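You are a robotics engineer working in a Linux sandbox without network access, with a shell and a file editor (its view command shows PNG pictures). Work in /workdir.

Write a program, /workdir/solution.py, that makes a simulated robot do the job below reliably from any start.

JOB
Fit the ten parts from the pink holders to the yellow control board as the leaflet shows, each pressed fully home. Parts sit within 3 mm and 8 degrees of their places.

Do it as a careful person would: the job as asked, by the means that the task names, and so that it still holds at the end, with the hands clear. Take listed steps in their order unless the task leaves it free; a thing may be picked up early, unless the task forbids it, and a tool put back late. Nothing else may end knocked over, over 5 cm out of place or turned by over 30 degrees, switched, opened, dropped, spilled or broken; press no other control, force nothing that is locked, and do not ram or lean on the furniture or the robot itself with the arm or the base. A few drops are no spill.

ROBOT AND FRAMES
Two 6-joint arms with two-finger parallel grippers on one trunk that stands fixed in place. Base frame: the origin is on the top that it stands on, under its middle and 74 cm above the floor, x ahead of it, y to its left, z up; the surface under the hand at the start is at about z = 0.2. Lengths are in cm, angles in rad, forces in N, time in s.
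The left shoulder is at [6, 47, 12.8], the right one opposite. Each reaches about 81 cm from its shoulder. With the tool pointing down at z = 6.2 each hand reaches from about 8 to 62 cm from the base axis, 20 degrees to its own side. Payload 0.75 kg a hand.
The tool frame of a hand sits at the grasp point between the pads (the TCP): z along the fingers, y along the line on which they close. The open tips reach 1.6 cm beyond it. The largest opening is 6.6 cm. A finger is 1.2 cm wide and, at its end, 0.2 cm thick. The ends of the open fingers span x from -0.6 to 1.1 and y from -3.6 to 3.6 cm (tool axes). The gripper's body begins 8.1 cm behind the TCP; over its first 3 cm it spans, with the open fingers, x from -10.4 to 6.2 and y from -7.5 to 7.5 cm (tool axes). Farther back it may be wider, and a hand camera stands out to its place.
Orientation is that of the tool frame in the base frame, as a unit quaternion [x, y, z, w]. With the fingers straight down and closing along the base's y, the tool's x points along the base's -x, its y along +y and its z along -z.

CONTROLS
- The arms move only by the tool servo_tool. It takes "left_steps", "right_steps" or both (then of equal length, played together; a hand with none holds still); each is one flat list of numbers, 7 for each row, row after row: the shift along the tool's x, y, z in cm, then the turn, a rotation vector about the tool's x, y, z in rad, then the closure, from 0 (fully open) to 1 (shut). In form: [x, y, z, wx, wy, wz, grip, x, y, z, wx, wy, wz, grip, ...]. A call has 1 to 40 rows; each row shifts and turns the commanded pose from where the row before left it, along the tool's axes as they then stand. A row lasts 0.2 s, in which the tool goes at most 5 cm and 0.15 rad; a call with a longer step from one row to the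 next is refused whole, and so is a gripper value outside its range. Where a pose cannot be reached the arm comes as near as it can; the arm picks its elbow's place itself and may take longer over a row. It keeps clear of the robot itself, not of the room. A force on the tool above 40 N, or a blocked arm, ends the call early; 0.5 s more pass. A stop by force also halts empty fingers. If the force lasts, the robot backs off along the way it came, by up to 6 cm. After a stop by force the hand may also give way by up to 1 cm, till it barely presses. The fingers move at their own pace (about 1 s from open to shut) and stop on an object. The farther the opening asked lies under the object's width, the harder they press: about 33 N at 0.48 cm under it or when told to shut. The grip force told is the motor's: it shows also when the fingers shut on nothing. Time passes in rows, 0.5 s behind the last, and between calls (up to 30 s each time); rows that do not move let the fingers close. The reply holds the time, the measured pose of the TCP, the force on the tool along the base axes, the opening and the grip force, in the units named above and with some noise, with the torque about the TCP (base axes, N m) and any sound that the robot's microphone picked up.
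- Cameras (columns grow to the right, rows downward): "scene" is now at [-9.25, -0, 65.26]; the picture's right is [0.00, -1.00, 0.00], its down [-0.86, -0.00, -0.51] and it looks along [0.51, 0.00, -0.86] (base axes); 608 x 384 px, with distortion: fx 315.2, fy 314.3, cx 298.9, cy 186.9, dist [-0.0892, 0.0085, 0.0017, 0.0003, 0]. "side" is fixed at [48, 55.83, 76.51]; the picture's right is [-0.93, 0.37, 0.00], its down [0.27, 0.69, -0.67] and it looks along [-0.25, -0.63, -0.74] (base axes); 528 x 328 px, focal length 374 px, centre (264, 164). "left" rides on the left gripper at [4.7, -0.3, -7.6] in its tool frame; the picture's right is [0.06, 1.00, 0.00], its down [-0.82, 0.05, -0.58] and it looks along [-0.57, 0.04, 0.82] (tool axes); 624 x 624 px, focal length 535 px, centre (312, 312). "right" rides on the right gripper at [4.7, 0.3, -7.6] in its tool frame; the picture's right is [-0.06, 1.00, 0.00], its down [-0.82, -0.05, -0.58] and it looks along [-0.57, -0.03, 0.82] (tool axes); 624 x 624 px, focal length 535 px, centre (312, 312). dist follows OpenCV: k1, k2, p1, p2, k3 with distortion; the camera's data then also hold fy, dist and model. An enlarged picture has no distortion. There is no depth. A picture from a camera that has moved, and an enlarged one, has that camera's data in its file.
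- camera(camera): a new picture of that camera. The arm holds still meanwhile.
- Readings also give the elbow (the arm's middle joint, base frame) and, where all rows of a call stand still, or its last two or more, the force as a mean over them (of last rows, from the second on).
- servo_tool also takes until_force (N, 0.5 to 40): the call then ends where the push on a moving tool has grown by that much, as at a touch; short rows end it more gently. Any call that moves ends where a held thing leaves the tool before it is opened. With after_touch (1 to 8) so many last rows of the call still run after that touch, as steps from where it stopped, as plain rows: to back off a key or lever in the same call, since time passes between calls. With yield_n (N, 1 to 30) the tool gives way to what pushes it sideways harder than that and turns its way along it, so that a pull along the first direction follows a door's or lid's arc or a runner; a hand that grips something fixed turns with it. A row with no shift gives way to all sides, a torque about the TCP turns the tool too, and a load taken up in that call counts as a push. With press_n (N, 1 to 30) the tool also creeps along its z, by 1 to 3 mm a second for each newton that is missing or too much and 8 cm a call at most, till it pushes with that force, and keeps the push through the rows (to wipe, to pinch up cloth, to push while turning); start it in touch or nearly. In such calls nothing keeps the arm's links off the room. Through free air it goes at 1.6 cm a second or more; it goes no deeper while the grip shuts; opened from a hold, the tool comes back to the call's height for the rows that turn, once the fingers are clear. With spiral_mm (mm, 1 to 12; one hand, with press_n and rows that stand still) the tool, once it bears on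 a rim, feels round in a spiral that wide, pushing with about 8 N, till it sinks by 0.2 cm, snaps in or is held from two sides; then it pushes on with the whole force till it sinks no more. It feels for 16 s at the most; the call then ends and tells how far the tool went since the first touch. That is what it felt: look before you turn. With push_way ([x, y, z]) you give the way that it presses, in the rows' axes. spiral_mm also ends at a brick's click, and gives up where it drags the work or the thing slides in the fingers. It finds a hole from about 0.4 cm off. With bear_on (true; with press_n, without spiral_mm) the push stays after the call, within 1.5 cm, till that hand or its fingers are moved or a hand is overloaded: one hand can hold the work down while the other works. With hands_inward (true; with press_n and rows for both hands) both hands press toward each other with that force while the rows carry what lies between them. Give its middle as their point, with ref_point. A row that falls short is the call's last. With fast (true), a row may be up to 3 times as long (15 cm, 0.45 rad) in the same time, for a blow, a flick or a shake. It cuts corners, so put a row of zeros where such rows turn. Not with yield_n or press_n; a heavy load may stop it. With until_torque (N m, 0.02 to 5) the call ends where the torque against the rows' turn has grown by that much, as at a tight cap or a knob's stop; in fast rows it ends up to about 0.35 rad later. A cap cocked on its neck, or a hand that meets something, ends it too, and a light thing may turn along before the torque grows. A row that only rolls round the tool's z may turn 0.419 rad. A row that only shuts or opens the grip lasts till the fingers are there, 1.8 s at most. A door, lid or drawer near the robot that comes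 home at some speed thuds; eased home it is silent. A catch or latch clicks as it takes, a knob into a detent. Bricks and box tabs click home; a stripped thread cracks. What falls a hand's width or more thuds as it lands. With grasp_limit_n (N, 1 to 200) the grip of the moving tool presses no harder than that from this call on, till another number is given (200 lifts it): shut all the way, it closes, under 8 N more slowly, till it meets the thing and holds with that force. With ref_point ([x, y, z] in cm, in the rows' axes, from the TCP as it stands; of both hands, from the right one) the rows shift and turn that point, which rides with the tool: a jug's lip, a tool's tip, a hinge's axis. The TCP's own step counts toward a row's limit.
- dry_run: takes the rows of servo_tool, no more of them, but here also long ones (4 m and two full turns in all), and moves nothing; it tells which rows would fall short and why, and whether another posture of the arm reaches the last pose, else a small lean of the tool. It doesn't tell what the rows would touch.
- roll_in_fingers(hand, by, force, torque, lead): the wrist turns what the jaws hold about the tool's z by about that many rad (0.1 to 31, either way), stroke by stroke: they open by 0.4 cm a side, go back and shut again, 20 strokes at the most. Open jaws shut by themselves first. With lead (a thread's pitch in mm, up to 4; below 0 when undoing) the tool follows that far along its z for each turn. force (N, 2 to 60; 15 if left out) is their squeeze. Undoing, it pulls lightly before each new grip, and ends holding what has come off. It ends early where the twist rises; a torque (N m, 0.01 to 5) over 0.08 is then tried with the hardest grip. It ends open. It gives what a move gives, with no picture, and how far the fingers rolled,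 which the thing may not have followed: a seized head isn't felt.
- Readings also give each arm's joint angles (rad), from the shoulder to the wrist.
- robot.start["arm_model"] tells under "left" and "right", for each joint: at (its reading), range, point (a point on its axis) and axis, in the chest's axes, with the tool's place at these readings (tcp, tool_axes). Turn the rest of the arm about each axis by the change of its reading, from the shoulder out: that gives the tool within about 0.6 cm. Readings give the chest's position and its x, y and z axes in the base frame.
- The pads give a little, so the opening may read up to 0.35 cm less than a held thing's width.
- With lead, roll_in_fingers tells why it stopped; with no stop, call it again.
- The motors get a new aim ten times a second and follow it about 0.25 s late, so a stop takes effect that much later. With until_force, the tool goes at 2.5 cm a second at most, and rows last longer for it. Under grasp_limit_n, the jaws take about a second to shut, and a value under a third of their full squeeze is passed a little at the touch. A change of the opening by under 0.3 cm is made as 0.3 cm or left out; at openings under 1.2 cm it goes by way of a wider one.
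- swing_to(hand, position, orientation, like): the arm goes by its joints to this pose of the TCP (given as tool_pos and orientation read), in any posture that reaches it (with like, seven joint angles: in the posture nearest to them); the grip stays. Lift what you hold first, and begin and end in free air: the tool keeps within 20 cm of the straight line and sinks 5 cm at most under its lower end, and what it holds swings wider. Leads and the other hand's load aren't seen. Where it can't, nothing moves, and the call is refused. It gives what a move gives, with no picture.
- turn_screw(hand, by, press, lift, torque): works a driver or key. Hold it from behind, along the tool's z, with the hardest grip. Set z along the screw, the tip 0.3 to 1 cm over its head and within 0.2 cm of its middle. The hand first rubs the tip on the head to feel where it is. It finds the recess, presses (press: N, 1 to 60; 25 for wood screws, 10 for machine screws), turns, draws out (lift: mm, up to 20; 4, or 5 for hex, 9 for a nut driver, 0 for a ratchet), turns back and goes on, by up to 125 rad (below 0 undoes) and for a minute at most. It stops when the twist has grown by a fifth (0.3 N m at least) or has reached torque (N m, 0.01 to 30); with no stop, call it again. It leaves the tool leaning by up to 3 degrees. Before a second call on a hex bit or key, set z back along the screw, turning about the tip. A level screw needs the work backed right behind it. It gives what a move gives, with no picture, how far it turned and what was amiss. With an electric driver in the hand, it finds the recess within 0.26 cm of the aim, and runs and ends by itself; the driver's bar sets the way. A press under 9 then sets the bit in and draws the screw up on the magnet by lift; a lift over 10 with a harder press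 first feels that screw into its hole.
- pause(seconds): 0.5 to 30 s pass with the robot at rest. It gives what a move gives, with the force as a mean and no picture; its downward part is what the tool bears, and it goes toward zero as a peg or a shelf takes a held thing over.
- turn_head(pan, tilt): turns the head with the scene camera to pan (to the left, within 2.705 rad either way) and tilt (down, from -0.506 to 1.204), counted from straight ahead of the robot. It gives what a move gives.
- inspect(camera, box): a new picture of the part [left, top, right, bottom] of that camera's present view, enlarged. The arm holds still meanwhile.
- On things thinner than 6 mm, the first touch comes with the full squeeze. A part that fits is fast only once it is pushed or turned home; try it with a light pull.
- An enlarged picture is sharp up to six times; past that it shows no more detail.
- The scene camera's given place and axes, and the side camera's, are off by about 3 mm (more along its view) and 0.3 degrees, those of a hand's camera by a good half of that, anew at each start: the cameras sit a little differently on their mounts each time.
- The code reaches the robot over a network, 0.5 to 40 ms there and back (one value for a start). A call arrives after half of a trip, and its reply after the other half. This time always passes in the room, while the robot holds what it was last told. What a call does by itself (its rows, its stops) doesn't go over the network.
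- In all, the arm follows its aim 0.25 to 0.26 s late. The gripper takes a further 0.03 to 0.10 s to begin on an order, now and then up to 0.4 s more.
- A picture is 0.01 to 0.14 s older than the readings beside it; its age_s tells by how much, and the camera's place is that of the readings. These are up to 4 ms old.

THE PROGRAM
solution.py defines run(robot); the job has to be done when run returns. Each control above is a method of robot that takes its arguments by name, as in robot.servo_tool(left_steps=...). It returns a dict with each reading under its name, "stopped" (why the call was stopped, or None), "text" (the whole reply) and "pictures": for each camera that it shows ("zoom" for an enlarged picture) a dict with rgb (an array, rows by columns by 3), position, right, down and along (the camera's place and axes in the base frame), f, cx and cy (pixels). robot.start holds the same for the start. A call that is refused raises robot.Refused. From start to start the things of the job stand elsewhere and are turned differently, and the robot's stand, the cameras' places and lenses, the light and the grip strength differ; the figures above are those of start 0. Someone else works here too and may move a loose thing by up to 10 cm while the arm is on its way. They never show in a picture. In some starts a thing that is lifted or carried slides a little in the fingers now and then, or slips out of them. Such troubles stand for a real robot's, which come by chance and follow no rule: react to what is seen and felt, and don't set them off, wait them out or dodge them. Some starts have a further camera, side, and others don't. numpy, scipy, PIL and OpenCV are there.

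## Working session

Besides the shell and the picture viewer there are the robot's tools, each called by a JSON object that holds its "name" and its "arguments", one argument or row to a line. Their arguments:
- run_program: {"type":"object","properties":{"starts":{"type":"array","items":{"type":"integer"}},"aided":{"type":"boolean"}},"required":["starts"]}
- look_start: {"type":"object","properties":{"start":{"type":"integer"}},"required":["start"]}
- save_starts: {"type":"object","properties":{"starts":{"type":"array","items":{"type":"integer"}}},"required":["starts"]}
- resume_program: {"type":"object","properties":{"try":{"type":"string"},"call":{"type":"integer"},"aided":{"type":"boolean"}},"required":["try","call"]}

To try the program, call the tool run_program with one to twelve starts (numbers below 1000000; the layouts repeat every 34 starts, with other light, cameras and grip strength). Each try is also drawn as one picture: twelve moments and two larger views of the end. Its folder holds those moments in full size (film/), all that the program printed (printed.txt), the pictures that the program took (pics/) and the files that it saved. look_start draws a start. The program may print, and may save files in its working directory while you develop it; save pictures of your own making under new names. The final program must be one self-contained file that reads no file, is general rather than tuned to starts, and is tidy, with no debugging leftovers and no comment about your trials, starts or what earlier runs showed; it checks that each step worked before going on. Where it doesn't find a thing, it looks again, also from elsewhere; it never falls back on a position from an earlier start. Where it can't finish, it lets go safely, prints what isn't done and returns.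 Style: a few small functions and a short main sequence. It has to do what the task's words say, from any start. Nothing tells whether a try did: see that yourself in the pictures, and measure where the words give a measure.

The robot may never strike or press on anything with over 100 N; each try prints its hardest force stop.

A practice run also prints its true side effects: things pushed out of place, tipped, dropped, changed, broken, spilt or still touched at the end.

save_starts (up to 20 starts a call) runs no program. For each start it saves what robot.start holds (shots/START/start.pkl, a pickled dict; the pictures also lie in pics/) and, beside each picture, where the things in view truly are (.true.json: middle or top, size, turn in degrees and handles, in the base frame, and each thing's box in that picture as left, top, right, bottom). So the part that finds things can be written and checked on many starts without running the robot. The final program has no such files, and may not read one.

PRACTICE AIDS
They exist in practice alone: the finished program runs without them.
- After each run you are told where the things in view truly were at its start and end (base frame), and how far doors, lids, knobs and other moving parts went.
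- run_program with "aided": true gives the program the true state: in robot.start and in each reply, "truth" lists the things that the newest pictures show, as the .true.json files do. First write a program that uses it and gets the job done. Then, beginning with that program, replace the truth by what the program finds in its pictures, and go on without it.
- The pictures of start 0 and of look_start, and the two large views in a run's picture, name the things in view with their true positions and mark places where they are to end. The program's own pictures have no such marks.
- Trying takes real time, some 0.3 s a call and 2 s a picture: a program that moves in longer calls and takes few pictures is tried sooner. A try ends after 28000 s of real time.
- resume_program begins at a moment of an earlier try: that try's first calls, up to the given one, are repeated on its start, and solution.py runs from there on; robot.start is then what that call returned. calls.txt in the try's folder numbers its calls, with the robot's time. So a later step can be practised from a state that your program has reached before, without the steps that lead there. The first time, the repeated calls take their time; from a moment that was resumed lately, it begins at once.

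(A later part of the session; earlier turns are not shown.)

```bash
cd /workdir; cat src/00* src/10_geometry.py src/20_solids.py src/30_models.py 2>/dev/null
```

```text
import sys; sys.path.insert(0,"/workdir/dev") #DBG
"""Fits ten loose parts to the control board.

Parts and board are known as simple solids whose edges are fitted to the pictures. A part that lies
on its side is stood upright by passing it from one hand to the other. It is then steered into its
socket by the hand camera, pressed home with the fingertips and checked. Lengths are in cm.
"""
import collections
import functools
import itertools

import cv2
import numpy as np
from numpy.linalg import inv, norm
from scipy.optimize import least_squares
from scipy.spatial import ConvexHull
from scipy.spatial.transform import Rotation

import dbg #DBG
PI = np.pi


class Setback(Exception):
    """A step did not work out; it may be tried afresh."""


# ---------------------------------------------------------------- geometry

def unit(v):
    return v / (norm(v, axis=-1, keepdims=True) + 1e-12)


def rot(x=0.0, y=0.0, z=0.0):
    """The rotation matrix of a rotation vector."""
    return cv2.Rodrigues(np.array([x, y, z], float))[0]


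def rotvec(R):
    return Rotation.from_matrix(R[:3, :3]).as_rotvec()


def frame(R=np.eye(3), p=(0, 0, 0)):
    T = np.eye(4)
    T[:3, :3], T[:3, 3] = R, p
    return T


def shift(x=0.0, y=0.0, z=0.0):
    return frame(p=(x, y, z))


def turn(x=0.0, y=0.0, z=0.0):
    return frame(rot(x, y, z))


def apply(T, points):
    return np.asarray(points) @ T[:3, :3].T + T[:3, 3]


def between(A, B, share):
    return frame(A[:3, :3] @ rot(*share * rotvec(inv(A) @ B)), A[:3, 3] + share * (B - A)[:3, 3])


def difference(A, B):
    """Shift and turn that lead from pose B to pose A, along the world's axes."""
    return np.r_[(A - B)[:3, 3], rotvec(A[:3, :3] @ B[:3, :3].T)]


def raising(direction):
    """The smallest rotation that makes a direction point up."""
    n = unit(np.array(direction, float))
    axis = unit(np.cross(n, [0, 0, 1])) if abs(n[2]) < 0.99999 else np.array([1.0, 0, 0])
    return rot(*axis * np.arccos(np.clip(n[2], -1, 1)))


# ---------------------------------------------------------------- kinematics

UPPER_ARM, FOREARM, HAND = 30.594, 30.0, 20.0
SHOULDERS = {"left": np.array([6, 47, 12.8]), "right": np.array([6, -47, 12.8])}
JOINT_LOW = np.array([-2.9, -1.5, 0.3, -2.2, 0.3, -2.96])
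JOINT_HIGH = np.array([2.9, 1.33, 2.8, 2.2, 2.1, 2.96])
WALL = -53.3
DOWN = np.diag([-1.0, 1, -1])


def chain(side, q):
    """Elbow, wrist and tool pose at the joint angles q."""
    upper = rot(z=q[0]) @ rot(y=q[1])
    fore = upper @ rot(y=q[2])
    tool = fore @ rot(z=q[3]) @ rot(y=q[4]) @ rot(z=q[5])
    elbow = SHOULDERS[side] + UPPER_ARM * upper[:, 2]
    wrist = elbow + FOREARM * fore[:, 2]
    return elbow, wrist, frame(tool, wrist + HAND * tool[:, 2])


def forward(side, q):
    return chain(side, q)[2]


def backward(side, T):
    """The joint angles for a tool pose; a pose out of reach gives a straight elbow."""
    wrist = T[:3, 3] - HAND * T[:3, 2] - SHOULDERS[side]
    d = np.clip(norm(wrist), 1, UPPER_ARM + FOREARM - 1e-6)
    azimuth = np.arctan2(wrist[1], wrist[0])
    lift = np.arccos(wrist[2] / norm(wrist)) - np.arccos((UPPER_ARM**2 + d * d - FOREARM**2) / (2 * UPPER_ARM * d))
    bend = np.arccos((d * d - UPPER_ARM**2 - FOREARM**2) / (2 * UPPER_ARM * FOREARM))
    W = (rot(z=azimuth) @ rot(y=lift + bend)).T @ T[:3, :3]
    return np.array([azimuth, lift, bend, np.arctan2(W[1, 2], W[0, 2]), np.arccos(np.clip(W[2, 2], -1, 1)),
                     np.arctan2(W[2, 1], -W[2, 0])])


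def leeway(side, q):
    """How far the nearest joint is from the end of its useful range, or the right elbow from the wall beside it."""
    elbow = SHOULDERS[side][1] + (UPPER_ARM * np.sin(q[1]) - 6) * np.sin(q[0])
    return min((q - JOINT_LOW).min(), (JOINT_HIGH - q).min(), (elbow - WALL) / 10)


# ---------------------------------------------------------------- solids

PAINT = dict(yellow=(180, 155, 22), black=(52, 50, 48), hole=(15, 15, 15), rim=(150, 150, 140), mint=(62, 150, 95),
             grey=(135, 135, 130), white=(210, 205, 185), green=(45, 140, 50), red=(175, 35, 30),
             orange=(215, 105, 25), blue=(35, 70, 155), brass=(135, 95, 25), steel=(160, 155, 140),
             plate=(80, 80, 75), deepmint=(30, 85, 50), deepgrey=(75, 75, 70), pcb=(25, 95, 45),
             digit=(120, 28, 24), screw=(110, 100, 85), case=(38, 38, 36), pink=(195, 150, 145))


def block(paint, x, y, dx, dy, z0, z1, fillet=0.0):
    corners = itertools.product((x - dx / 2, x + dx / 2), (y - dy / 2, y + dy / 2), (z0, z1))
    return paint, np.array(list(corners), float), fillet


def mark(paint, x, y, dx, dy, z):
    return block(paint, x, y, dx, dy, z - 0.01, z + 0.003)


def post(paint, x, y, diameter, z0, z1, fillet=0.0, sides=20):
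    angles = np.arange(sides) * 2 * PI / sides
    ring = np.c_[np.cos(angles), np.sin(angles)] * diameter / 2 + [x, y]
    return paint, np.array([[*point, z] for point in ring for z in (z0, z1)]), fillet


def placed(solids, T):
    return [(paint, apply(T, corners), fillet) for paint, corners, fillet in solids]


def facets(corners, step):
    """The planes of a convex solid, and samples of its edges with direction and both face normals."""
    hull = ConvexHull(corners)
    normals, samples = hull.equations[:, :3], []
    for i, neighbours in enumerate(hull.neighbors):
        for j in neighbours[(neighbours > i) & (normals[neighbours] @ normals[i] < 0.999)]:
            a, b = corners[np.intersect1d(hull.simplices[i], hull.simplices[j])]
            count = max(1, int(norm(b - a) / step))
            along = (np.arange(count)[:, None] + 0.5) / count
            rest = np.r_[(b - a) / count, normals[i], normals[j]]
            samples.append(np.c_[a + along * (b - a), np.tile(rest, (count, 1))])
    return np.unique(hull.equations.round(5) + 0.0, axis=0), np.vstack(samples)


class Shape:
    """A union of painted convex solids."""

    def __init__(self, solids, step=0.12):
        planes, samples = zip(*(facets(corners, step) for _, corners, _ in solids))
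        self.solids = solids
        self.paint = np.array([PAINT[paint] for paint, _, _ in solids], float)
        self.corners = np.vstack([corners for _, corners, _ in solids])
        self.planes = np.vstack(planes).astype("f4")
        self.first = np.cumsum([0] + [len(p) for p in planes[:-1]])
        self.points, self.steps, self.normal1, self.normal2 = np.hsplit(np.vstack(samples), 4)
        self.owner = np.repeat(np.arange(len(solids)), [len(s) for s in samples])
        self.fillet = np.array([fillet for _, _, fillet in solids])[self.owner, None]
        self.outline = np.vstack([self.corners, self.points])

    def distance(self, points):
        """A lower bound of each point's distance; negative inside."""
        heights = self.planes[:, :3] @ points.T.astype("f4") + self.planes[:, 3:]
        return np.min([part.max(0) for part in np.split(heights, self.first[1:])], axis=0)

    def cast(self, eye, rays):
        """For each ray the distance to the first solid, its index (-1 for none) and the plane hit."""
        slope = self.planes[:, :3] @ rays.T.astype("f4") + np.float32(1e-9)
        reach = -(self.planes[:, :3] @ eye + self.planes[:, 3]).astype("f4")[:, None] / slope
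        inward, outward = np.where(slope < 0, reach, np.float32(0)), np.where(slope > 0, reach, np.float32(1e9))
        enter = np.array([part.max(0) for part in np.split(inward, self.first[1:])])
        enter[enter >= [part.min(0) for part in np.split(outward, self.first[1:])]] = 1e9
        depth = enter.min(0)
        return depth, np.where(depth < 1e9, enter.argmin(0), -1), (inward == depth).argmax(0)

    def edges(self, eye, wanted=True):
        """The edge samples seen from the eye: point, step along the edge, side vector, paint on both sides."""
        front1, front2 = [((eye - self.points) * n).sum(1) > 0 for n in (self.normal1, self.normal2)]
        sharp = (self.normal1 * self.normal2).sum(1) < 0.75
        i = np.flatnonzero(((front1 ^ front2) | (front1 & sharp)) & wanted)
        sight = self.points[i] - eye
        side = unit(np.cross(self.steps[i], sight))
        (depth1, hit1, face1), (depth2, hit2, face2) = [self.cast(eye, unit(sight + e * side)) for e in (-0.015, 0.015)]
        paint1, paint2 = [np.where(hit[:, None] < 0, np.nan, self.paint[hit]) for hit in (hit1, hit2)]
        flush = (paint1 == paint2).all(1) & ((self.planes[face1, :3] * self.planes[face2, :3]).sum(1) > 0.9)
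        seen = ((hit1 == self.owner[i]) | (hit2 == self.owner[i])) & ~flush
        seen &= np.minimum(depth1, depth2) > norm(sight, axis=1) - 0.15
        middle = unit(self.normal1[i] + self.normal2[i])
        out = np.where((front1 & front2)[i, None], middle, side * np.sign((side * middle).sum(1))[:, None])
        rounded = self.points[i] + self.fillet[i] * (out - middle / (middle * self.normal1[i]).sum(1)[:, None])
        return rounded[seen], self.steps[i][seen], side[seen], paint1[seen], paint2[seen]


def clearance(shape, T, other):
    """The gap between a shape at the pose T and another in its own frame."""
    near = other.outline[norm(other.outline - T[:3, 3], axis=1) < 30]
    gap = other.distance(apply(T, shape.outline)).min()
    return min(gap, shape.distance(apply(inv(T), near)).min()) if len(near) else gap


# ---------------------------------------------------------------- the board, the parts and the hand

MAT, BOARD_HEIGHT, OPENING, TIP = 0.2, 2.56, 6.6, 1.6


def slot(x, y, dx, dy, z):
    return [block("rim", x, y, dx + 0.19, dy + 0.19, z - 0.01, z + 0.001), mark("hole", x, y, dx, dy, z)]


def board_solids():
    """The board as it looks, with its origin in the middle of its top."""
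    solids = [block("yellow", 0, 0, 13.6, 22, -0.16, 0)]
    for y in (7.8, 2.2):
        solids += [block("black", 4, y, 3, 3, 0, 1.3, 0.02)] + slot(4.8, y, 0.11, 0.64, 1.3)
        solids += slot(4, y + 0.8, 0.64, 0.11, 1.3) + slot(4, y - 0.8, 0.64, 0.11, 1.3) + slot(3.3, y, 0.64, 0.11, 1.3)
    for y, colour in ((7.8, "green"), (2.2, "red"), (-3.4, "orange")):
        solids += [block("black", -0.4, y, 1.1, 3.2, 0, 1.4, 0.02), mark(colour, -1.45, y - 1.2, 0.44, 0.94, 0)]
        solids += slot(-0.4, y + 0.82, 0.11, 0.82, 1.4) + slot(-0.4, y - 0.82, 0.11, 0.82, 1.4)
    for y, width, colour in ((7.6, 3.35, "mint"), (2.2, 2.6, "grey")):
        solids += [block(colour, -4.6, y, 1.8, width, 0, 1, 0.02), mark("deep" + colour, -4.75, y, 0.57, width - 0.6, 1),
                   mark("deep" + colour, -4.08, y + width / 2 - 0.55, 0.2, 0.32, 1)]
    solids += [block("white", -4.6, -4, 1.6, 4.6, 0, 1, 0.02), mark("grey", -4.6, -3.3, 0.64, 2.18, 1),
               mark("grey", -4.3, -5.7, 0.48, 0.48, 1), block("white", 4.2, -5.8, 0.9, 4.6, 0, 1.1, 0.02),
               mark("grey", 4.2, -5.1, 0.34, 2.48, 1.1), mark("grey", 4.2, -7.15, 0.34, 1.18, 1.1)]
    return solids


BOARD = Shape(board_solids(), 0.2)
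BOARD_BULK = [s for s in board_solids() if np.ptp(s[1][:, 2]) > 0.1] + [
    block("plate", 0, 0, 15.6, 24, MAT - BOARD_HEIGHT, MAT + 0.4 - BOARD_HEIGHT),
    block("steel", -0.8, -8.8, 1.25, 1.25, 0, 0.7), block("steel", -0.8, -8.8, 0.6, 0.6, 0, 2.2),
    block("black", 5.7, 5, 0.8, 0.8, 0, 1.2), block("black", 3.6, -1.3, 2, 0.8, 0, 1.2),
    *(block("brass", x, y, 0.6, 0.6, -2, 0.2) for x in (-6.2, 6.2) for y in (-10.4, 10.4))]
ROBOT_BULK = [post("case", 0, 0, 11, 0, 9, sides=8), post("case", -2, 0, 7, 0, 22, sides=8),
              *(post("case", 5, y, 19, 0, 14, sides=8) for y in (-47, 47))]


def holder_solids(height):
    return [block("pink", 0, 0, 15.2, 10.8, 0.3, height, 0.1), block("case", 0, 0, 15.6, 11.2, 0, 0.3)]


def finger(gap, sign, margin=0.0):
    sections = ((TIP + margin, -0.35, 0.85, 0, 0.2), (-4.4, -2.2, 2.7, 0.3, 2.8), (-8, -2.2, 2.7, 0.5, 2.9))
    return "case", np.array([[x, sign * (gap / 2 + y), z] for z, x0, x1, y0, y1 in sections
                             for x in (x0 - margin, x1 + margin) for y in (y0 - margin, y1 + margin)]), 0.0


@functools.lru_cache(None)
def hand_shape(gap):
    body = [block("case", 0, 0, 6, 15, -11, -8.1), block("case", 4.6, 0, 3.2, 1.8, -11, -7.7),
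            block("case", -7.3, 0, 8.8, 4.6, -13.4, -8.4), block("case", 0, 0, 7, 7, -23, -11)]
    return Shape([finger(gap, 1), finger(gap, -1)] + body, 0.5)


class Part:
    """A part in the frame of its seat: the origin under the middle of its body, z up."""

    def __init__(self, name, solids, seat, pins, rests, twins=(), spins=1, sunk=0.0):
        """pins: how deep it enters its socket; rests: the directions that may point up when it lies loose;
        twins: other poses that look nearly alike; spins: in how many ways it fits; sunk: its depth in a holder."""
        self.name, self.seat, self.pins, self.rests, self.sunk = name, shift(*seat), pins, rests, sunk
        self.shape, self.twins = Shape(solids), [np.eye(4), *twins]
        self.spins, self.round = [turn(z=2 * PI * k / spins) for k in range(spins)], spins > 2
        low, high = self.shape.corners.min(0), self.shape.corners.max(0)
        self.body, self.middle = np.array([*(high - low)[:2], high[2]]), (low + high) / 2
        self.bulk = [solid for solid in solids if np.ptp(solid[1], axis=0).min() > 0.05]


FLAT = [(1, 0, 0), (-1, 0, 0)]
ANY_SIDE = FLAT + [(0, 1, 0), (0, -1, 0), (0, 0, 1), (0, 0, -1)]


def fuse(colour, y):
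    solids = [block(colour, 0, 0, 0.8, 2.8, 0, 2.1, 0.06), block(colour, 0, 0, 0.9, 2.9, 1.9, 2.2, 0.06),
              *(block("steel", 0, side, 0.08, 0.8, -1.2, 0) for side in (-0.82, 0.82))]
    return Part(f"{colour} fuse", solids, (-0.4, y, 1.4), 1.2, [(1, 0, 0), (0, 1, 0), (0, 0, -1)], spins=2)


def relay(name, y):
    solids = [block("blue", 0, 0, 2.6, 2.6, 0, 2.5, 0.08), block("brass", 0.8, 0, 0.08, 0.62, -1.1, 0),
              *(block("brass", *place, 0.62, 0.08, -1.1, 0) for place in ((0, 0.8), (0, -0.8), (-0.7, 0))),
              mark("white", -0.95, 0, 0.3, 2.2, 2.5)]
    return Part(f"relay {name}", solids, (4, y, 1.3), 1.1, ANY_SIDE, [turn(z=k * PI / 2) for k in (1, 2, 3)])


def card():
    solids = [block("pcb", 0, 0, 0.16, 5, 0, 2.8), block("pcb", 0, 0, 0.6, 5, 2.7, 3.2, 0.04),
              block("pcb", 0, 0.7, 0.16, 2.26, -0.9, 0), block("pcb", 0, -1.35, 0.16, 0.96, -0.9, 0)]
    return Part("controller card", solids, (4.2, -5.8, 1.1), 0.9, FLAT + [(0, 0, 1)], [turn(z=PI)], sunk=1.4)


def plug(name, colour, poles, y):
    width = 0.75 * poles
    solids = [block(colour, 0, 0, 1.4, width, 0, 1.6, 0.05), block(colour, -0.15, 0, 0.54, width - 0.3, -0.8, 0, 0.04),
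              block(colour, 0.52, width / 2 - 0.38, 0.17, 0.3, -0.8, 0, 0.04),
              *(post("screw", 0, 0.75 * (i + 0.5) - width / 2, 0.5, 1.59, 1.63, sides=8) for i in range(poles))]
    return Part(f"{name} plug", solids, (-4.6, y, 1), 0.8, ANY_SIDE, [turn(z=PI)])


def display():
    solids = [block("case", 0, 0, 2.2, 4.6, 0, 1.3, 0.05), block("case", 0, 0.7, 0.44, 2, -0.8, 0, 0.04),
              block("case", 0.3, -1.7, 0.28, 0.28, -0.8, 0, 0.04), mark("digit", 0, 0, 1.9, 4.3, 1.3)]
    return Part("display", solids, (-4.6, -4, 1), 0.8, ANY_SIDE + [(0.64, 0, 0.77), (-0.64, 0, 0.77)], [turn(z=PI)])


def knob():
    solids = [post("case", 0, 0, 2, 0, 1.6, 0.08), post("hole", 0, 0, 0.65, -0.003, 0.01, sides=10)]
    rests = [(1, 0, 0), (0, 0, 1), (0, 0, -1)]
    return Part("knob", solids, (-0.8, -8.8, 1.1), 1.1, rests, [shift(z=1.6) @ turn(x=PI)], spins=12)


def parts_in_order():
    return [fuse("green", 7.8), fuse("red", 2.2), fuse("orange", -3.4), relay("K1", 7.8), relay("K2", 2.2), card(),
            plug("green", "mint", 4, 7.6), plug("grey", "grey", 3, 2.2), display(), knob()]


HOLDERS = [Shape(holder_solids(height), 0.3) for height in (1.8, 2.4)]
```

```bash
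cd /workdir; cat src/40_vision.py src/50_arm.py
```

```text
# ---------------------------------------------------------------- fitting shapes to pictures

def camera_pose(picture):
    axes = Rotation.from_matrix(np.array([picture["right"], picture["down"], picture["along"]]).T)
    return frame(axes.as_matrix(), picture["position"])


def grid(xs, ys):
    return np.dstack(np.meshgrid(xs, ys))


class View:
    """An undistorted picture, the camera's pose, and the (shape, pose) pairs that may hide things in it."""

    def __init__(self, picture, pose, gain=1.0, blockers=()):
        self.image = cv2.GaussianBlur(picture["rgb"] * np.float32(gain), (0, 0), 0.7)
        self.f, self.centre = picture["f"], np.array([picture["cx"], picture["cy"]]) - 0.5
        self.size = np.array(self.image.shape[1::-1])
        self.pose, self.eye, self.blockers = pose, pose[:3, 3], list(blockers)

    def pixels(self, points):
        local = (points - self.eye) @ self.pose[:3, :3]
        return local[..., :2] / np.maximum(local[..., 2:], 0.1) * self.f + self.centre

    def rays(self, pixels):
        flat = (pixels - self.centre) / self.f
        return unit(np.concatenate([flat, np.ones_like(flat[..., :1])], -1)) @ self.pose[:3, :3].T

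    def colours(self, pixels, blur=0.0):
        image = cv2.GaussianBlur(self.image, (0, 0), blur) if blur > 0.6 else self.image
        return cv2.remap(image, pixels.astype("f4"), None, cv2.INTER_LINEAR, borderMode=cv2.BORDER_REPLICATE)

    def cast(self, shape, T, rays):
        return shape.cast(apply(inv(T), self.eye), rays @ T[:3, :3])

    def inside(self, pixels):
        return ((pixels > 2) & (pixels < self.size - 3)).all(-1)

    def shows(self, points):
        seen = self.inside(self.pixels(points))
        for shape, T in self.blockers:
            sight = points[seen] - self.eye
            seen[seen] = self.cast(shape, T, unit(sight))[0] > norm(sight, axis=1) - 0.1
        return seen

    def scale(self, point):
        """Pixels per cm at a point."""
        return self.f / max(1.0, (point - self.eye) @ self.pose[:3, 2])


def likeness(colours, paint):
    """From 0 to 1: how well colours agree with a paint in hue and, loosely, in brightness."""
    hue = ((unit(colours + 25) - unit(paint + 25)) ** 2).sum(-1)
    light = np.abs(np.log((colours.sum(-1) + 40) / (paint.sum(-1) + 40)) + 0.1)
    return np.exp(-hue / 0.13**2 / 2 - (np.maximum(light - 0.35, 0) / 0.3) ** 2 / 2)


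def visible_edges(shape, T, view):
    points, steps, sides, paint1, paint2 = shape.edges(apply(inv(T), view.eye), view.inside(view.pixels(apply(T, shape.points))))
    seen = view.shows(apply(T, points))
    return points[seen], steps[seen], sides[seen], paint1[seen], paint2[seen]


def match(edges, T, view, reach):
    """For each edge sample the best picture edge across it: its pixel, the normal, a weight, the sample's length."""
    points, steps, sides, paint1, paint2 = edges
    pixels = view.pixels(apply(T, points))
    along = view.pixels(apply(T, points + steps)) - pixels
    normals = unit(along[:, ::-1] * [1, -1])
    normals *= np.sign(((view.pixels(apply(T, points + 0.01 * sides)) - pixels) * normals).sum(1))[:, None]
    offsets = np.arange(-reach - 3, reach + 4.0)
    profile = view.colours(pixels[:, None] + offsets[:, None] * normals[:, None])
    slope = (profile[:, 4:-2] - profile[:, 2:-4]) / 2
    open1, open2 = np.isnan(paint1[:, :1]), np.isnan(paint2[:, :1])
    paint1, paint2 = np.where(open1, paint2, paint1)[:, None], np.where(open2, paint1, paint2)[:, None]
    like1, like2 = likeness(profile[:, 1:-5], paint1), likeness(profile[:, 5:-1], paint2)
    agree = np.where(open1, 1 - 0.7 * like1, 0.15 + 0.85 * like1) * np.where(open2, 1 - 0.7 * like2, 0.15 + 0.85 * like2)
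    strength = np.where((paint1 != paint2).any(2), np.maximum((slope * unit(paint2 - paint1)).sum(2), 0), norm(slope, axis=2))
    peak = (strength[:, 1:-1] > strength[:, :-2]) & (strength[:, 1:-1] >= strength[:, 2:])
    score = peak * (strength / (strength + 4) * agree)[:, 1:-1] * np.exp(-(offsets[4:-4] / reach) ** 2)
    rows, best = np.arange(len(points)), score.argmax(1)
    a, b, c = strength[rows, best], strength[rows, best + 1], strength[rows, best + 2]
    offset = offsets[best + 4] + np.clip((a - c) / (2 * (a - 2 * b + c) - 1e-6), -0.5, 0.5)
    return pixels + offset[:, None] * normals, normals, score[rows, best], norm(along, axis=1)


def fit(shape, T, view, spread, reaches=(8, 5, 3, 3), prior=None):
    """Moves a shape till its edges lie on the picture's; spread says how far it may stray from the prior pose."""
    prior = T if prior is None else prior
    stiffness = np.diag(8 / np.array(spread) ** 2)
    for reach in reaches:
        edges = visible_edges(shape, T, view)
        if len(edges[0]) < 10:
            break
        targets, normals, weights, _ = match(edges, T, view, reach)
        for _ in range(3):
            points = apply(T, edges[0])
            local = (points - view.eye) @ view.pose[:3, :3]
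            error = ((targets - view.pixels(points)) * normals).sum(1)
            pull = np.c_[normals, -(normals * local[:, :2]).sum(1) / local[:, 2]] * view.f / local[:, 2:] @ view.pose[:3, :3].T
            J = np.c_[pull, np.cross(points - T[:3, 3], pull)]
            weighted = J.T * weights / (1 + (error / (reach / 3)) ** 2)
            step = np.linalg.solve(weighted @ J + stiffness, weighted @ error + stiffness @ difference(prior, T))
            T = frame(rot(*step[3:]) @ T[:3, :3], T[:3, 3] + step[:3])
    return T


def agreement(shape, T, view):
    """The length of edge that the picture bears out and the length in view, in cm."""
    edges = visible_edges(shape, T, view)
    if len(edges[0]) < 10:
        return 0.0, 1e-6
    targets, normals, weights, lengths = match(edges, T, view, 4)
    scale = view.scale(T[:3, 3])
    error = ((targets - view.pixels(apply(T, edges[0]))) * normals).sum(1) / max(1, scale / 35)
    return lengths @ (weights * np.exp(-error**2 / 2)) / scale, lengths.sum() / scale


class Patch:
    """Maps of the edge directions and paints around a place in a view, for trying many poses quickly."""
    SCALE = 16

    def __init__(self, part, view, place, radius):
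        self.part, self.view, self.radius = part, view, radius
        self.zoom = self.SCALE / view.scale(place)
        half = int((radius + 3.6) * self.SCALE)
        self.width, self.origin = 2 * half + 1, view.pixels(place) - half / self.zoom
        pixels = grid(np.arange(self.width), np.arange(self.width)) / self.zoom + self.origin
        image = view.colours(pixels, 0.4 / self.zoom)
        coarse = view.rays(pixels[::3, ::3]).reshape(-1, 3) * (norm(place - view.eye) - 0.4) + view.eye
        seen = view.shows(coarse).reshape(pixels[::3, ::3].shape[:2]).astype("f4")
        seen = cv2.resize(seen, image.shape[:2])
        light = np.log(image + 20)
        gx, gy = cv2.Sobel(light, -1, 1, 0) / 8, cv2.Sobel(light, -1, 0, 1) / 8
        xx, yy, xy = (gx * gx).mean(2), (gy * gy).mean(2), (gx * gy).mean(2)
        angle, strength = np.arctan2(2 * xy, xx - yy) / 2, (xx + yy) / (xx + yy + 0.022**2)
        edges = np.array([cv2.GaussianBlur(cv2.dilate(strength * np.cos(angle - k * PI / 8) ** 8, np.ones((3, 3))), (0, 0), 0.8)
                          for k in range(8)])
        self.edges = (edges - 0.5 * edges.mean(0) - 0.25) * seen
        self.paints = np.array([(2 * likeness(image, paint) * novelty(image, self.SCALE) - 1) * seen
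                                for paint in part.shape.paint], "f4")

    def cells(self, points):
        return (self.view.pixels(points) - self.origin) * self.zoom

    def score(self, T, shifts=np.zeros((1, 2), int)):
        shape, stride = self.part.shape, [1, self.width]
        points, steps = shape.edges(apply(inv(T), self.view.eye))[:2]
        cells = self.cells(apply(T, points))
        along = self.cells(apply(T, points + steps)) - cells
        bins = np.round(np.arctan2(along[:, 1], along[:, 0]) / PI * 8 + 4).astype(int) % 8
        low, high = cells.min(0).astype(int), cells.max(0)
        area = grid(np.arange(low[0], high[0], 3), np.arange(low[1], high[1], 3)).reshape(-1, 2).astype(int)
        hit = self.view.cast(shape, T, self.view.rays(area / self.zoom + self.origin))[1]
        edge = self.edges.take((bins * self.width**2 + cells.round().astype(int) @ stride)[:, None] + shifts @ stride, mode="clip")
        paint = self.paints.take((hit * self.width**2 + area @ stride)[hit >= 0, None] + shifts @ stride, mode="clip")
        return norm(along, axis=1) @ edge / self.SCALE + paint.sum(0) * (3 / self.SCALE) ** 2

    def slide(self, T, normal):
        """The best place for the part within the plane with this normal, and its score."""
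        steps = np.arange(-self.radius * self.SCALE, self.radius * self.SCALE + 1, 2 if self.radius > 0.7 else 1).astype(int)
        shifts = grid(steps, steps).reshape(-1, 2)
        scores = self.score(T, shifts)
        ray = self.view.rays(self.view.pixels(T[:3, 3]) + shifts[scores.argmax()] / self.zoom)
        return scores.max(), frame(T[:3, :3], self.view.eye + ray * ((T[:3, 3] - self.view.eye) @ normal) / (ray @ normal))

    def evidence(self, T):
        found, length = agreement(self.part.shape, T, self.view)
        return 1.5 * (found - 0.15 * length) + 0.5 * self.score(T)[0]


def novelty(image, scale):
    """From 0 to 1: how much each pixel stands out from the background around it."""
    small = cv2.resize(np.clip(image, 0, 255).astype("u1"), None, fx=4 / scale, fy=4 / scale, interpolation=cv2.INTER_AREA)
    background = cv2.resize(cv2.medianBlur(small, 29), image.shape[1::-1]).astype("f4")
    return 1 - np.exp(-(np.log((image + 20) / (background + 20)) ** 2).mean(2) / 0.08**2)


RESTING = (0.6, 0.6, 0.25, 0.3, 0.3, 0.4)


def resting(part, R, place, floor):
    lowest = (part.shape.corners @ R.T)[:, 2].min() + part.sunk * (R[2, 2] > 0.9)
    return frame(R, [*(place - R @ part.middle)[:2], floor - lowest])


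def search(part, view, place, floor, radius):
    """The poses in which the part may lie about a place, each with its evidence, best first."""
    patch, found = Patch(part, view, place, radius), []
    for up in part.rests:
        yaws = [0.0] if part.round and up[2] else np.arange(30) * PI / 15
        ring = [patch.slide(resting(part, rot(z=yaw) @ raising(up), place, floor), np.array([0, 0, 1])) for yaw in yaws]
        found += [ring[i] for i in range(len(ring)) if ring[i][0] >= max(ring[i - 1][0], ring[(i + 1) % len(ring)][0])]
    poses = [fit(part.shape, T, view, RESTING) for _, T in sorted(found, key=lambda entry: -entry[0])[:10]]
    return sorted(((patch.evidence(T), T) for T in poses), key=lambda entry: -entry[0])


def follow(part, T, view, spread):
    """Finds a part again near a pose; returns the new pose and the evidence for each of its twins."""
    patch = Patch(part, view, apply(T, part.middle), max(0.4, 2 * spread[0]))
    T = fit(part.shape, patch.slide(T, view.pose[:3, 2])[1], view, spread, prior=T)
    return T, np.array([patch.evidence(fit(part.shape, T @ twin, view, spread, (3,))) for twin in part.twins])


def fit_board(view, T, slack):
    """The board's pose in a view that may be aimed wrongly by `slack` pixels, and the share of its edges found."""
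    if slack > 12:
        pixels = grid(*(np.arange(-slack, size + slack, 6) for size in view.size))
        rays = view.rays(pixels.reshape(-1, 2))
        expected = (view.cast(BOARD, T, rays)[1] == 0).reshape(pixels.shape[:2]).astype("f4") * 2 - 1
        seen = view.shows(view.eye + 12 * rays).reshape(expected.shape)
        yellow = (likeness(view.colours(pixels), BOARD.paint[0]) * 2 - 1) * seen
        margin = slack // 6
        scores = cv2.matchTemplate(expected, yellow[margin:-margin, margin:-margin].astype("f4"), cv2.TM_CCORR)
        across, down = (margin - np.array(cv2.minMaxLoc(scores)[3])) * 6 / view.f
        T = view.pose @ turn(-down, across) @ inv(view.pose) @ T
    spread = np.array([1, 1, 1, 0.05, 0.05, 0.05]) * min(1, slack / 40)
    T = fit(BOARD, T, view, spread, (20, 14, 9, 5, 3, 3) if slack > 12 else (12, 7, 4, 3))
    found, length = agreement(BOARD, T, view)
    return T, found / length


def white_balance(view, T):
    """The gains that give the tops of the white sockets their nominal colour."""
    points = apply(T, [[x, y, z] for x, middle, z in ((-5.2, -4, 1), (-3.95, -4, 1), (3.88, -5.8, 1.1), (4.52, -5.8, 1.1))
                       for y in middle + np.arange(-2, 2.1, 0.25)])
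    points = points[view.shows(points)]
    return PAINT["white"] / np.median(view.colours(view.pixels(points)[None])[0], axis=0) if len(points) > 10 else np.ones(3)


# ---------------------------------------------------------------- one arm

SLACK = np.array([3, 9, 4, 2.5, 1.5, 5]) * 1e-3
STILL = np.array([0.5, 0.6, 1, 2, 2, 4]) * 1e-3
PARKED = {"left": frame(DOWN, (24, 36, 20)), "right": frame(DOWN, (30, -36, 20))}


class Arm:
    """Works in true poses: it makes up for the joints' zero errors, their sag and their friction."""

    def __init__(self, cell, side):
        self.cell, self.side = cell, side
        self.offset, self.base, self.bias = np.zeros(6), np.zeros(3), np.array([0, -0.009, 0, 0, 0, 0])
        self.aim = self.joints()
        self.given_mount = self.mount = inv(self.pose()) @ camera_pose(cell.robot.start["pictures"][side])
        self.grip, self.gain, self.held = 0.0, np.ones(3), None

    @property
    def other(self):
        return self.cell.arms["left" if self.side == "right" else "right"]

    @property
    def gap(self):
        return self.cell.reply[self.side + "_finger_gap"]

    @property
    def hand(self):
        return hand_shape(round(self.gap, 1))

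    def joints(self):
        reply = self.cell.reply
        R = Rotation.from_quat(reply[self.side + "_orientation"]).as_matrix()
        return backward(self.side, frame(R, reply[self.side + "_tool_pos"])) + self.offset

    def pose(self, q=None):
        return shift(*self.base) @ forward(self.side, self.joints() if q is None else q)

    def solve(self, T):
        return backward(self.side, shift(*-self.base) @ T)

    def leeway(self, T):
        return leeway(self.side, self.solve(T) - self.offset)

    def play(self, aims, rest=1, **options):
        """Sends the joints through these aims."""
        rows = []
        for aim in aims:
            for count in itertools.count(1):
                poses = [forward(self.side, self.aim + (aim - self.aim) * k / count) for k in range(count + 1)]
                steps = [inv(a) @ b for a, b in zip(poses, poses[1:])]
                if all(norm(step[:3, 3]) < 3.5 and np.trace(step) > 2 + 2 * np.cos(0.14) for step in steps):
                    break
            rows += [[*step[:3, 3], *rotvec(step), self.grip] for step in steps]
            self.aim = aim
        rows += [[0] * 6 + [self.grip]] * rest
        for first in range(0, len(rows), 40):
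            numbers = [float(number) for row in rows[first:first + 40] for number in row]
            self.cell.reply = self.cell.robot.servo_tool(**{self.side + "_steps": numbers}, **options)
            dbg.moved(self) #DBG
            if self.cell.reply["stopped"]:
                self.aim = self.joints() - self.offset
                return False
        return True

    def open(self, gap):
        self.grip = float(np.clip(1 - gap / OPENING, 0, 1))
        self.play([])

    def glide(self, goal, pace=1.0, learn=True):
        """Goes straight to a pose, `pace` cm a row. Learns from where it comes to rest, unless it touches."""
        start, target = self.pose(), self.solve(goal)
        way, change = difference(goal, start), target - self.joints()
        count = int(max(norm(way[:3]) / pace, norm(way[3:]) / 0.1)) + 1
        moving, lead = np.abs(change) > STILL, self.bias + SLACK * np.sign(change) - self.offset
        done = self.play([np.where(moving, self.solve(between(start, goal, (k + 1) / count)) + lead, self.aim)
                          for k in range(count)])
        if done and learn:
            self.bias = self.bias + 0.5 * moving * np.clip(target - self.joints(), -0.015, 0.015)
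        return done

    def settle(self, goal, tolerance, pace=1.0):
        """Glides to a pose and corrects what is left, a few times at most."""
        for _ in range(6):
            if not self.glide(goal, pace):
                raise Setback(f"the {self.side} arm met something")
            if norm(difference(goal, self.pose())[:3]) < tolerance:
                break

    def room(self, T, hand):
        """The least gap between the hand at this pose and the table, the things on it and the other hand."""
        gaps = [apply(T, hand.corners)[:, 2].min() - MAT, clearance(hand, T, self.cell.world)]
        relative = inv(self.other.pose()) @ T
        return min(gaps + [clearance(hand, relative, self.other.hand)] * bool(norm(relative[:3, 3]) < 40))

    def travel(self, goal):
        """Goes by the joints to a pose in free air, by a detour where the direct way is not clear."""
        start, margin = self.pose(), 3.0 if self.held else 1.5
        needed = min(margin, self.room(start, self.hand) - 0.3, self.room(goal, self.hand) - 0.3)
        high = [shift(z=max(2, 14 - T[2, 3])) @ T for T in (start, goal)]
        middle = frame(DOWN, (24, SHOULDERS[self.side][1] / 3, 18))
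        best = None
        for stops in ([], high[:1], high[1:], high, [middle], [high[0], middle, high[1]]):
            path = [self.joints()] + [self.solve(T) for T in stops + [goal]]
            samples = np.vstack([np.linspace(a, b, 3 + int(np.abs(b - a) @ [20, 20, 15, 8, 8, 4]))[1:]
                                 for a, b in zip(path, path[1:])])
            if min(leeway(self.side, q - self.offset) for q in samples) < min(-0.05, leeway(self.side, self.aim) - 0.02):
                continue
            room = min(self.room(self.pose(q), self.hand) for q in samples)
            best = (room, path) if best is None or room > best[0] else best
            if room >= needed:
                break
        if best is None or best[0] < min(needed, 0.5):
            raise Setback(f"no clear way for the {self.side} arm")
        if not self.play([q - self.offset + self.bias for q in best[1][1:]], rest=2):
            raise Setback(f"the {self.side} arm met something")

    def park(self):
        if norm(difference(self.pose(), PARKED[self.side])[:3]) > 4:
            self.travel(PARKED[self.side])

    def view(self, target=None, zoom=1.0):
        """A picture of the hand camera, enlarged about a point."""
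        robot, picture = self.cell.robot, self.cell.robot.start["pictures"][self.side]
        if zoom > 1:
            local = apply(inv(self.pose() @ self.mount), target)
            reply = robot.inspect(camera=self.side, box=zoom_box(picture, local, zoom))
        else:
            reply = robot.camera(camera=self.side)
        picture = next(iter(reply["pictures"].values()))
        q = backward(self.side, camera_pose(picture) @ inv(self.given_mount)) + self.offset
        blockers = [(self.hand, self.pose(q)), (self.other.hand, self.other.pose())]
        view = View(picture, self.pose(q) @ self.mount, self.gain, blockers)
        view.joints, view.tool = q, self.pose(q)
        dbg.shot(view, picture, reply, self) #DBG
        return view

    def viewpoint(self, target, heading, slant, distance):
        """The tool pose from which the hand camera looks at a point, with this heading and slant from the vertical."""
        R = rot(z=heading) @ DOWN @ rot(y=0.61 - slant)
        return frame(R, target - R @ (self.mount[:3, 3] + distance * self.mount[:3, 2]))

    def look(self, target, heading, slant=0.6, distance=17.0, points=None):
        """Brings the camera as near to the wanted viewpoint as it can get while it sees the points well."""
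        options = []
        for swing, tilt, back in itertools.product(np.arange(-8, 8) * PI / 8, (0.1, 0.35, 0.6, 0.85), (0, 5)):
            T = self.viewpoint(target, heading + swing, tilt, distance + back)
            if self.leeway(T) > 0.03:
                options.append((abs(swing) + 1.5 * abs(tilt - slant) + 0.15 * back, T))
        best = (np.inf, None)
        for cost, T in sorted(options, key=lambda option: option[0]):
            if cost < best[0] and self.room(T, self.hand) > 1.8:
                if points is not None:
                    eye = (T @ self.mount)[:3, 3]
                    cost += 8 * np.mean(self.cell.world.cast(eye, unit(points - eye))[0] < norm(points - eye, axis=1) - 0.3)
                best = (cost, T) if cost < best[0] else best
        if best[1] is None:
            raise Setback(f"the {self.side} hand cannot look there")
        self.travel(best[1])

    def calibrate(self):
        """Finds the joints' zero errors from views of the board."""
        board, sign, sights, gains = self.cell.board, np.sign(SHOULDERS[self.side][1]), [], []
        for heading, slant, distance, y in ((0, 0.6, 26, 0), (-1.5, 0.8, 22, -2), (-1.2, 0.35, 20, 4), (-2.8, 0.6, 19, 3),
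                                            (1.5, 0.6, 19, 3), (0.2, 0.85, 18, 5), (0, 0.45, 17, -3)):
            self.look(apply(board, [0, sign * y, 0]), sign * heading, slant, distance)
            view = self.view()
            T, share = fit_board(view, board, 96 if len(sights) < 3 else 48)
            dbg.draw("calibrate", view, [(BOARD, T)], share, difference(T, board)) #DBG
            if share > 0.25:
                gains.append(white_balance(view, T) * self.gain)
                self.gain = np.median(gains, axis=0)
                sights.append((view.joints - self.offset, board @ inv(T) @ view.pose))
                self.adjust(sights)
        if len(sights) < 4:
            raise Setback(f"the {self.side} camera did not make out the board")

    def adjust(self, sights):
        """Fits the zero errors, the base and the camera mount to pairs of joint readings and true camera poses."""
        def misfit(values):
            self.offset, self.base = values[:6], values[6:9]
            self.mount = self.given_mount @ frame(rot(*values[12:]), values[9:12])
            errors = [difference(self.pose(q + self.offset) @ self.mount @ shift(z=12), seen @ shift(z=12)) for q, seen in sights]
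            return np.r_[np.ravel(errors / np.repeat([0.1, 0.004], 3)), values / np.repeat([0.05, 0.05, 0.25, 0.15, 0.003], 3)]
        residue = misfit(least_squares(misfit, np.zeros(15), loss="soft_l1", f_scale=2, x_scale="jac").x)
        dbg.say("adjust", self.offset * 1e3, self.base, difference(self.mount, self.given_mount)[:3], np.abs(residue[:-15]).reshape(-1, 6).max(0)) #DBG


def zoom_box(picture, local, zoom):
    """The box of a camera's picture that is enlarged about a point, given in the camera's axes."""
    flat, size = local[:2] / local[2], np.array(picture["rgb"].shape[1::-1])
    k1, k2 = picture.get("dist", (0, 0))[:2]
    pixel = flat * (1 + k1 * (flat @ flat) + k2 * (flat @ flat) ** 2) * picture["f"] + [picture["cx"], picture["cy"]]
    corner = np.clip(pixel - size / zoom / 2, 0, size - size / zoom)
    return [int(value) for value in (*corner, *(corner + size / zoom))]
```

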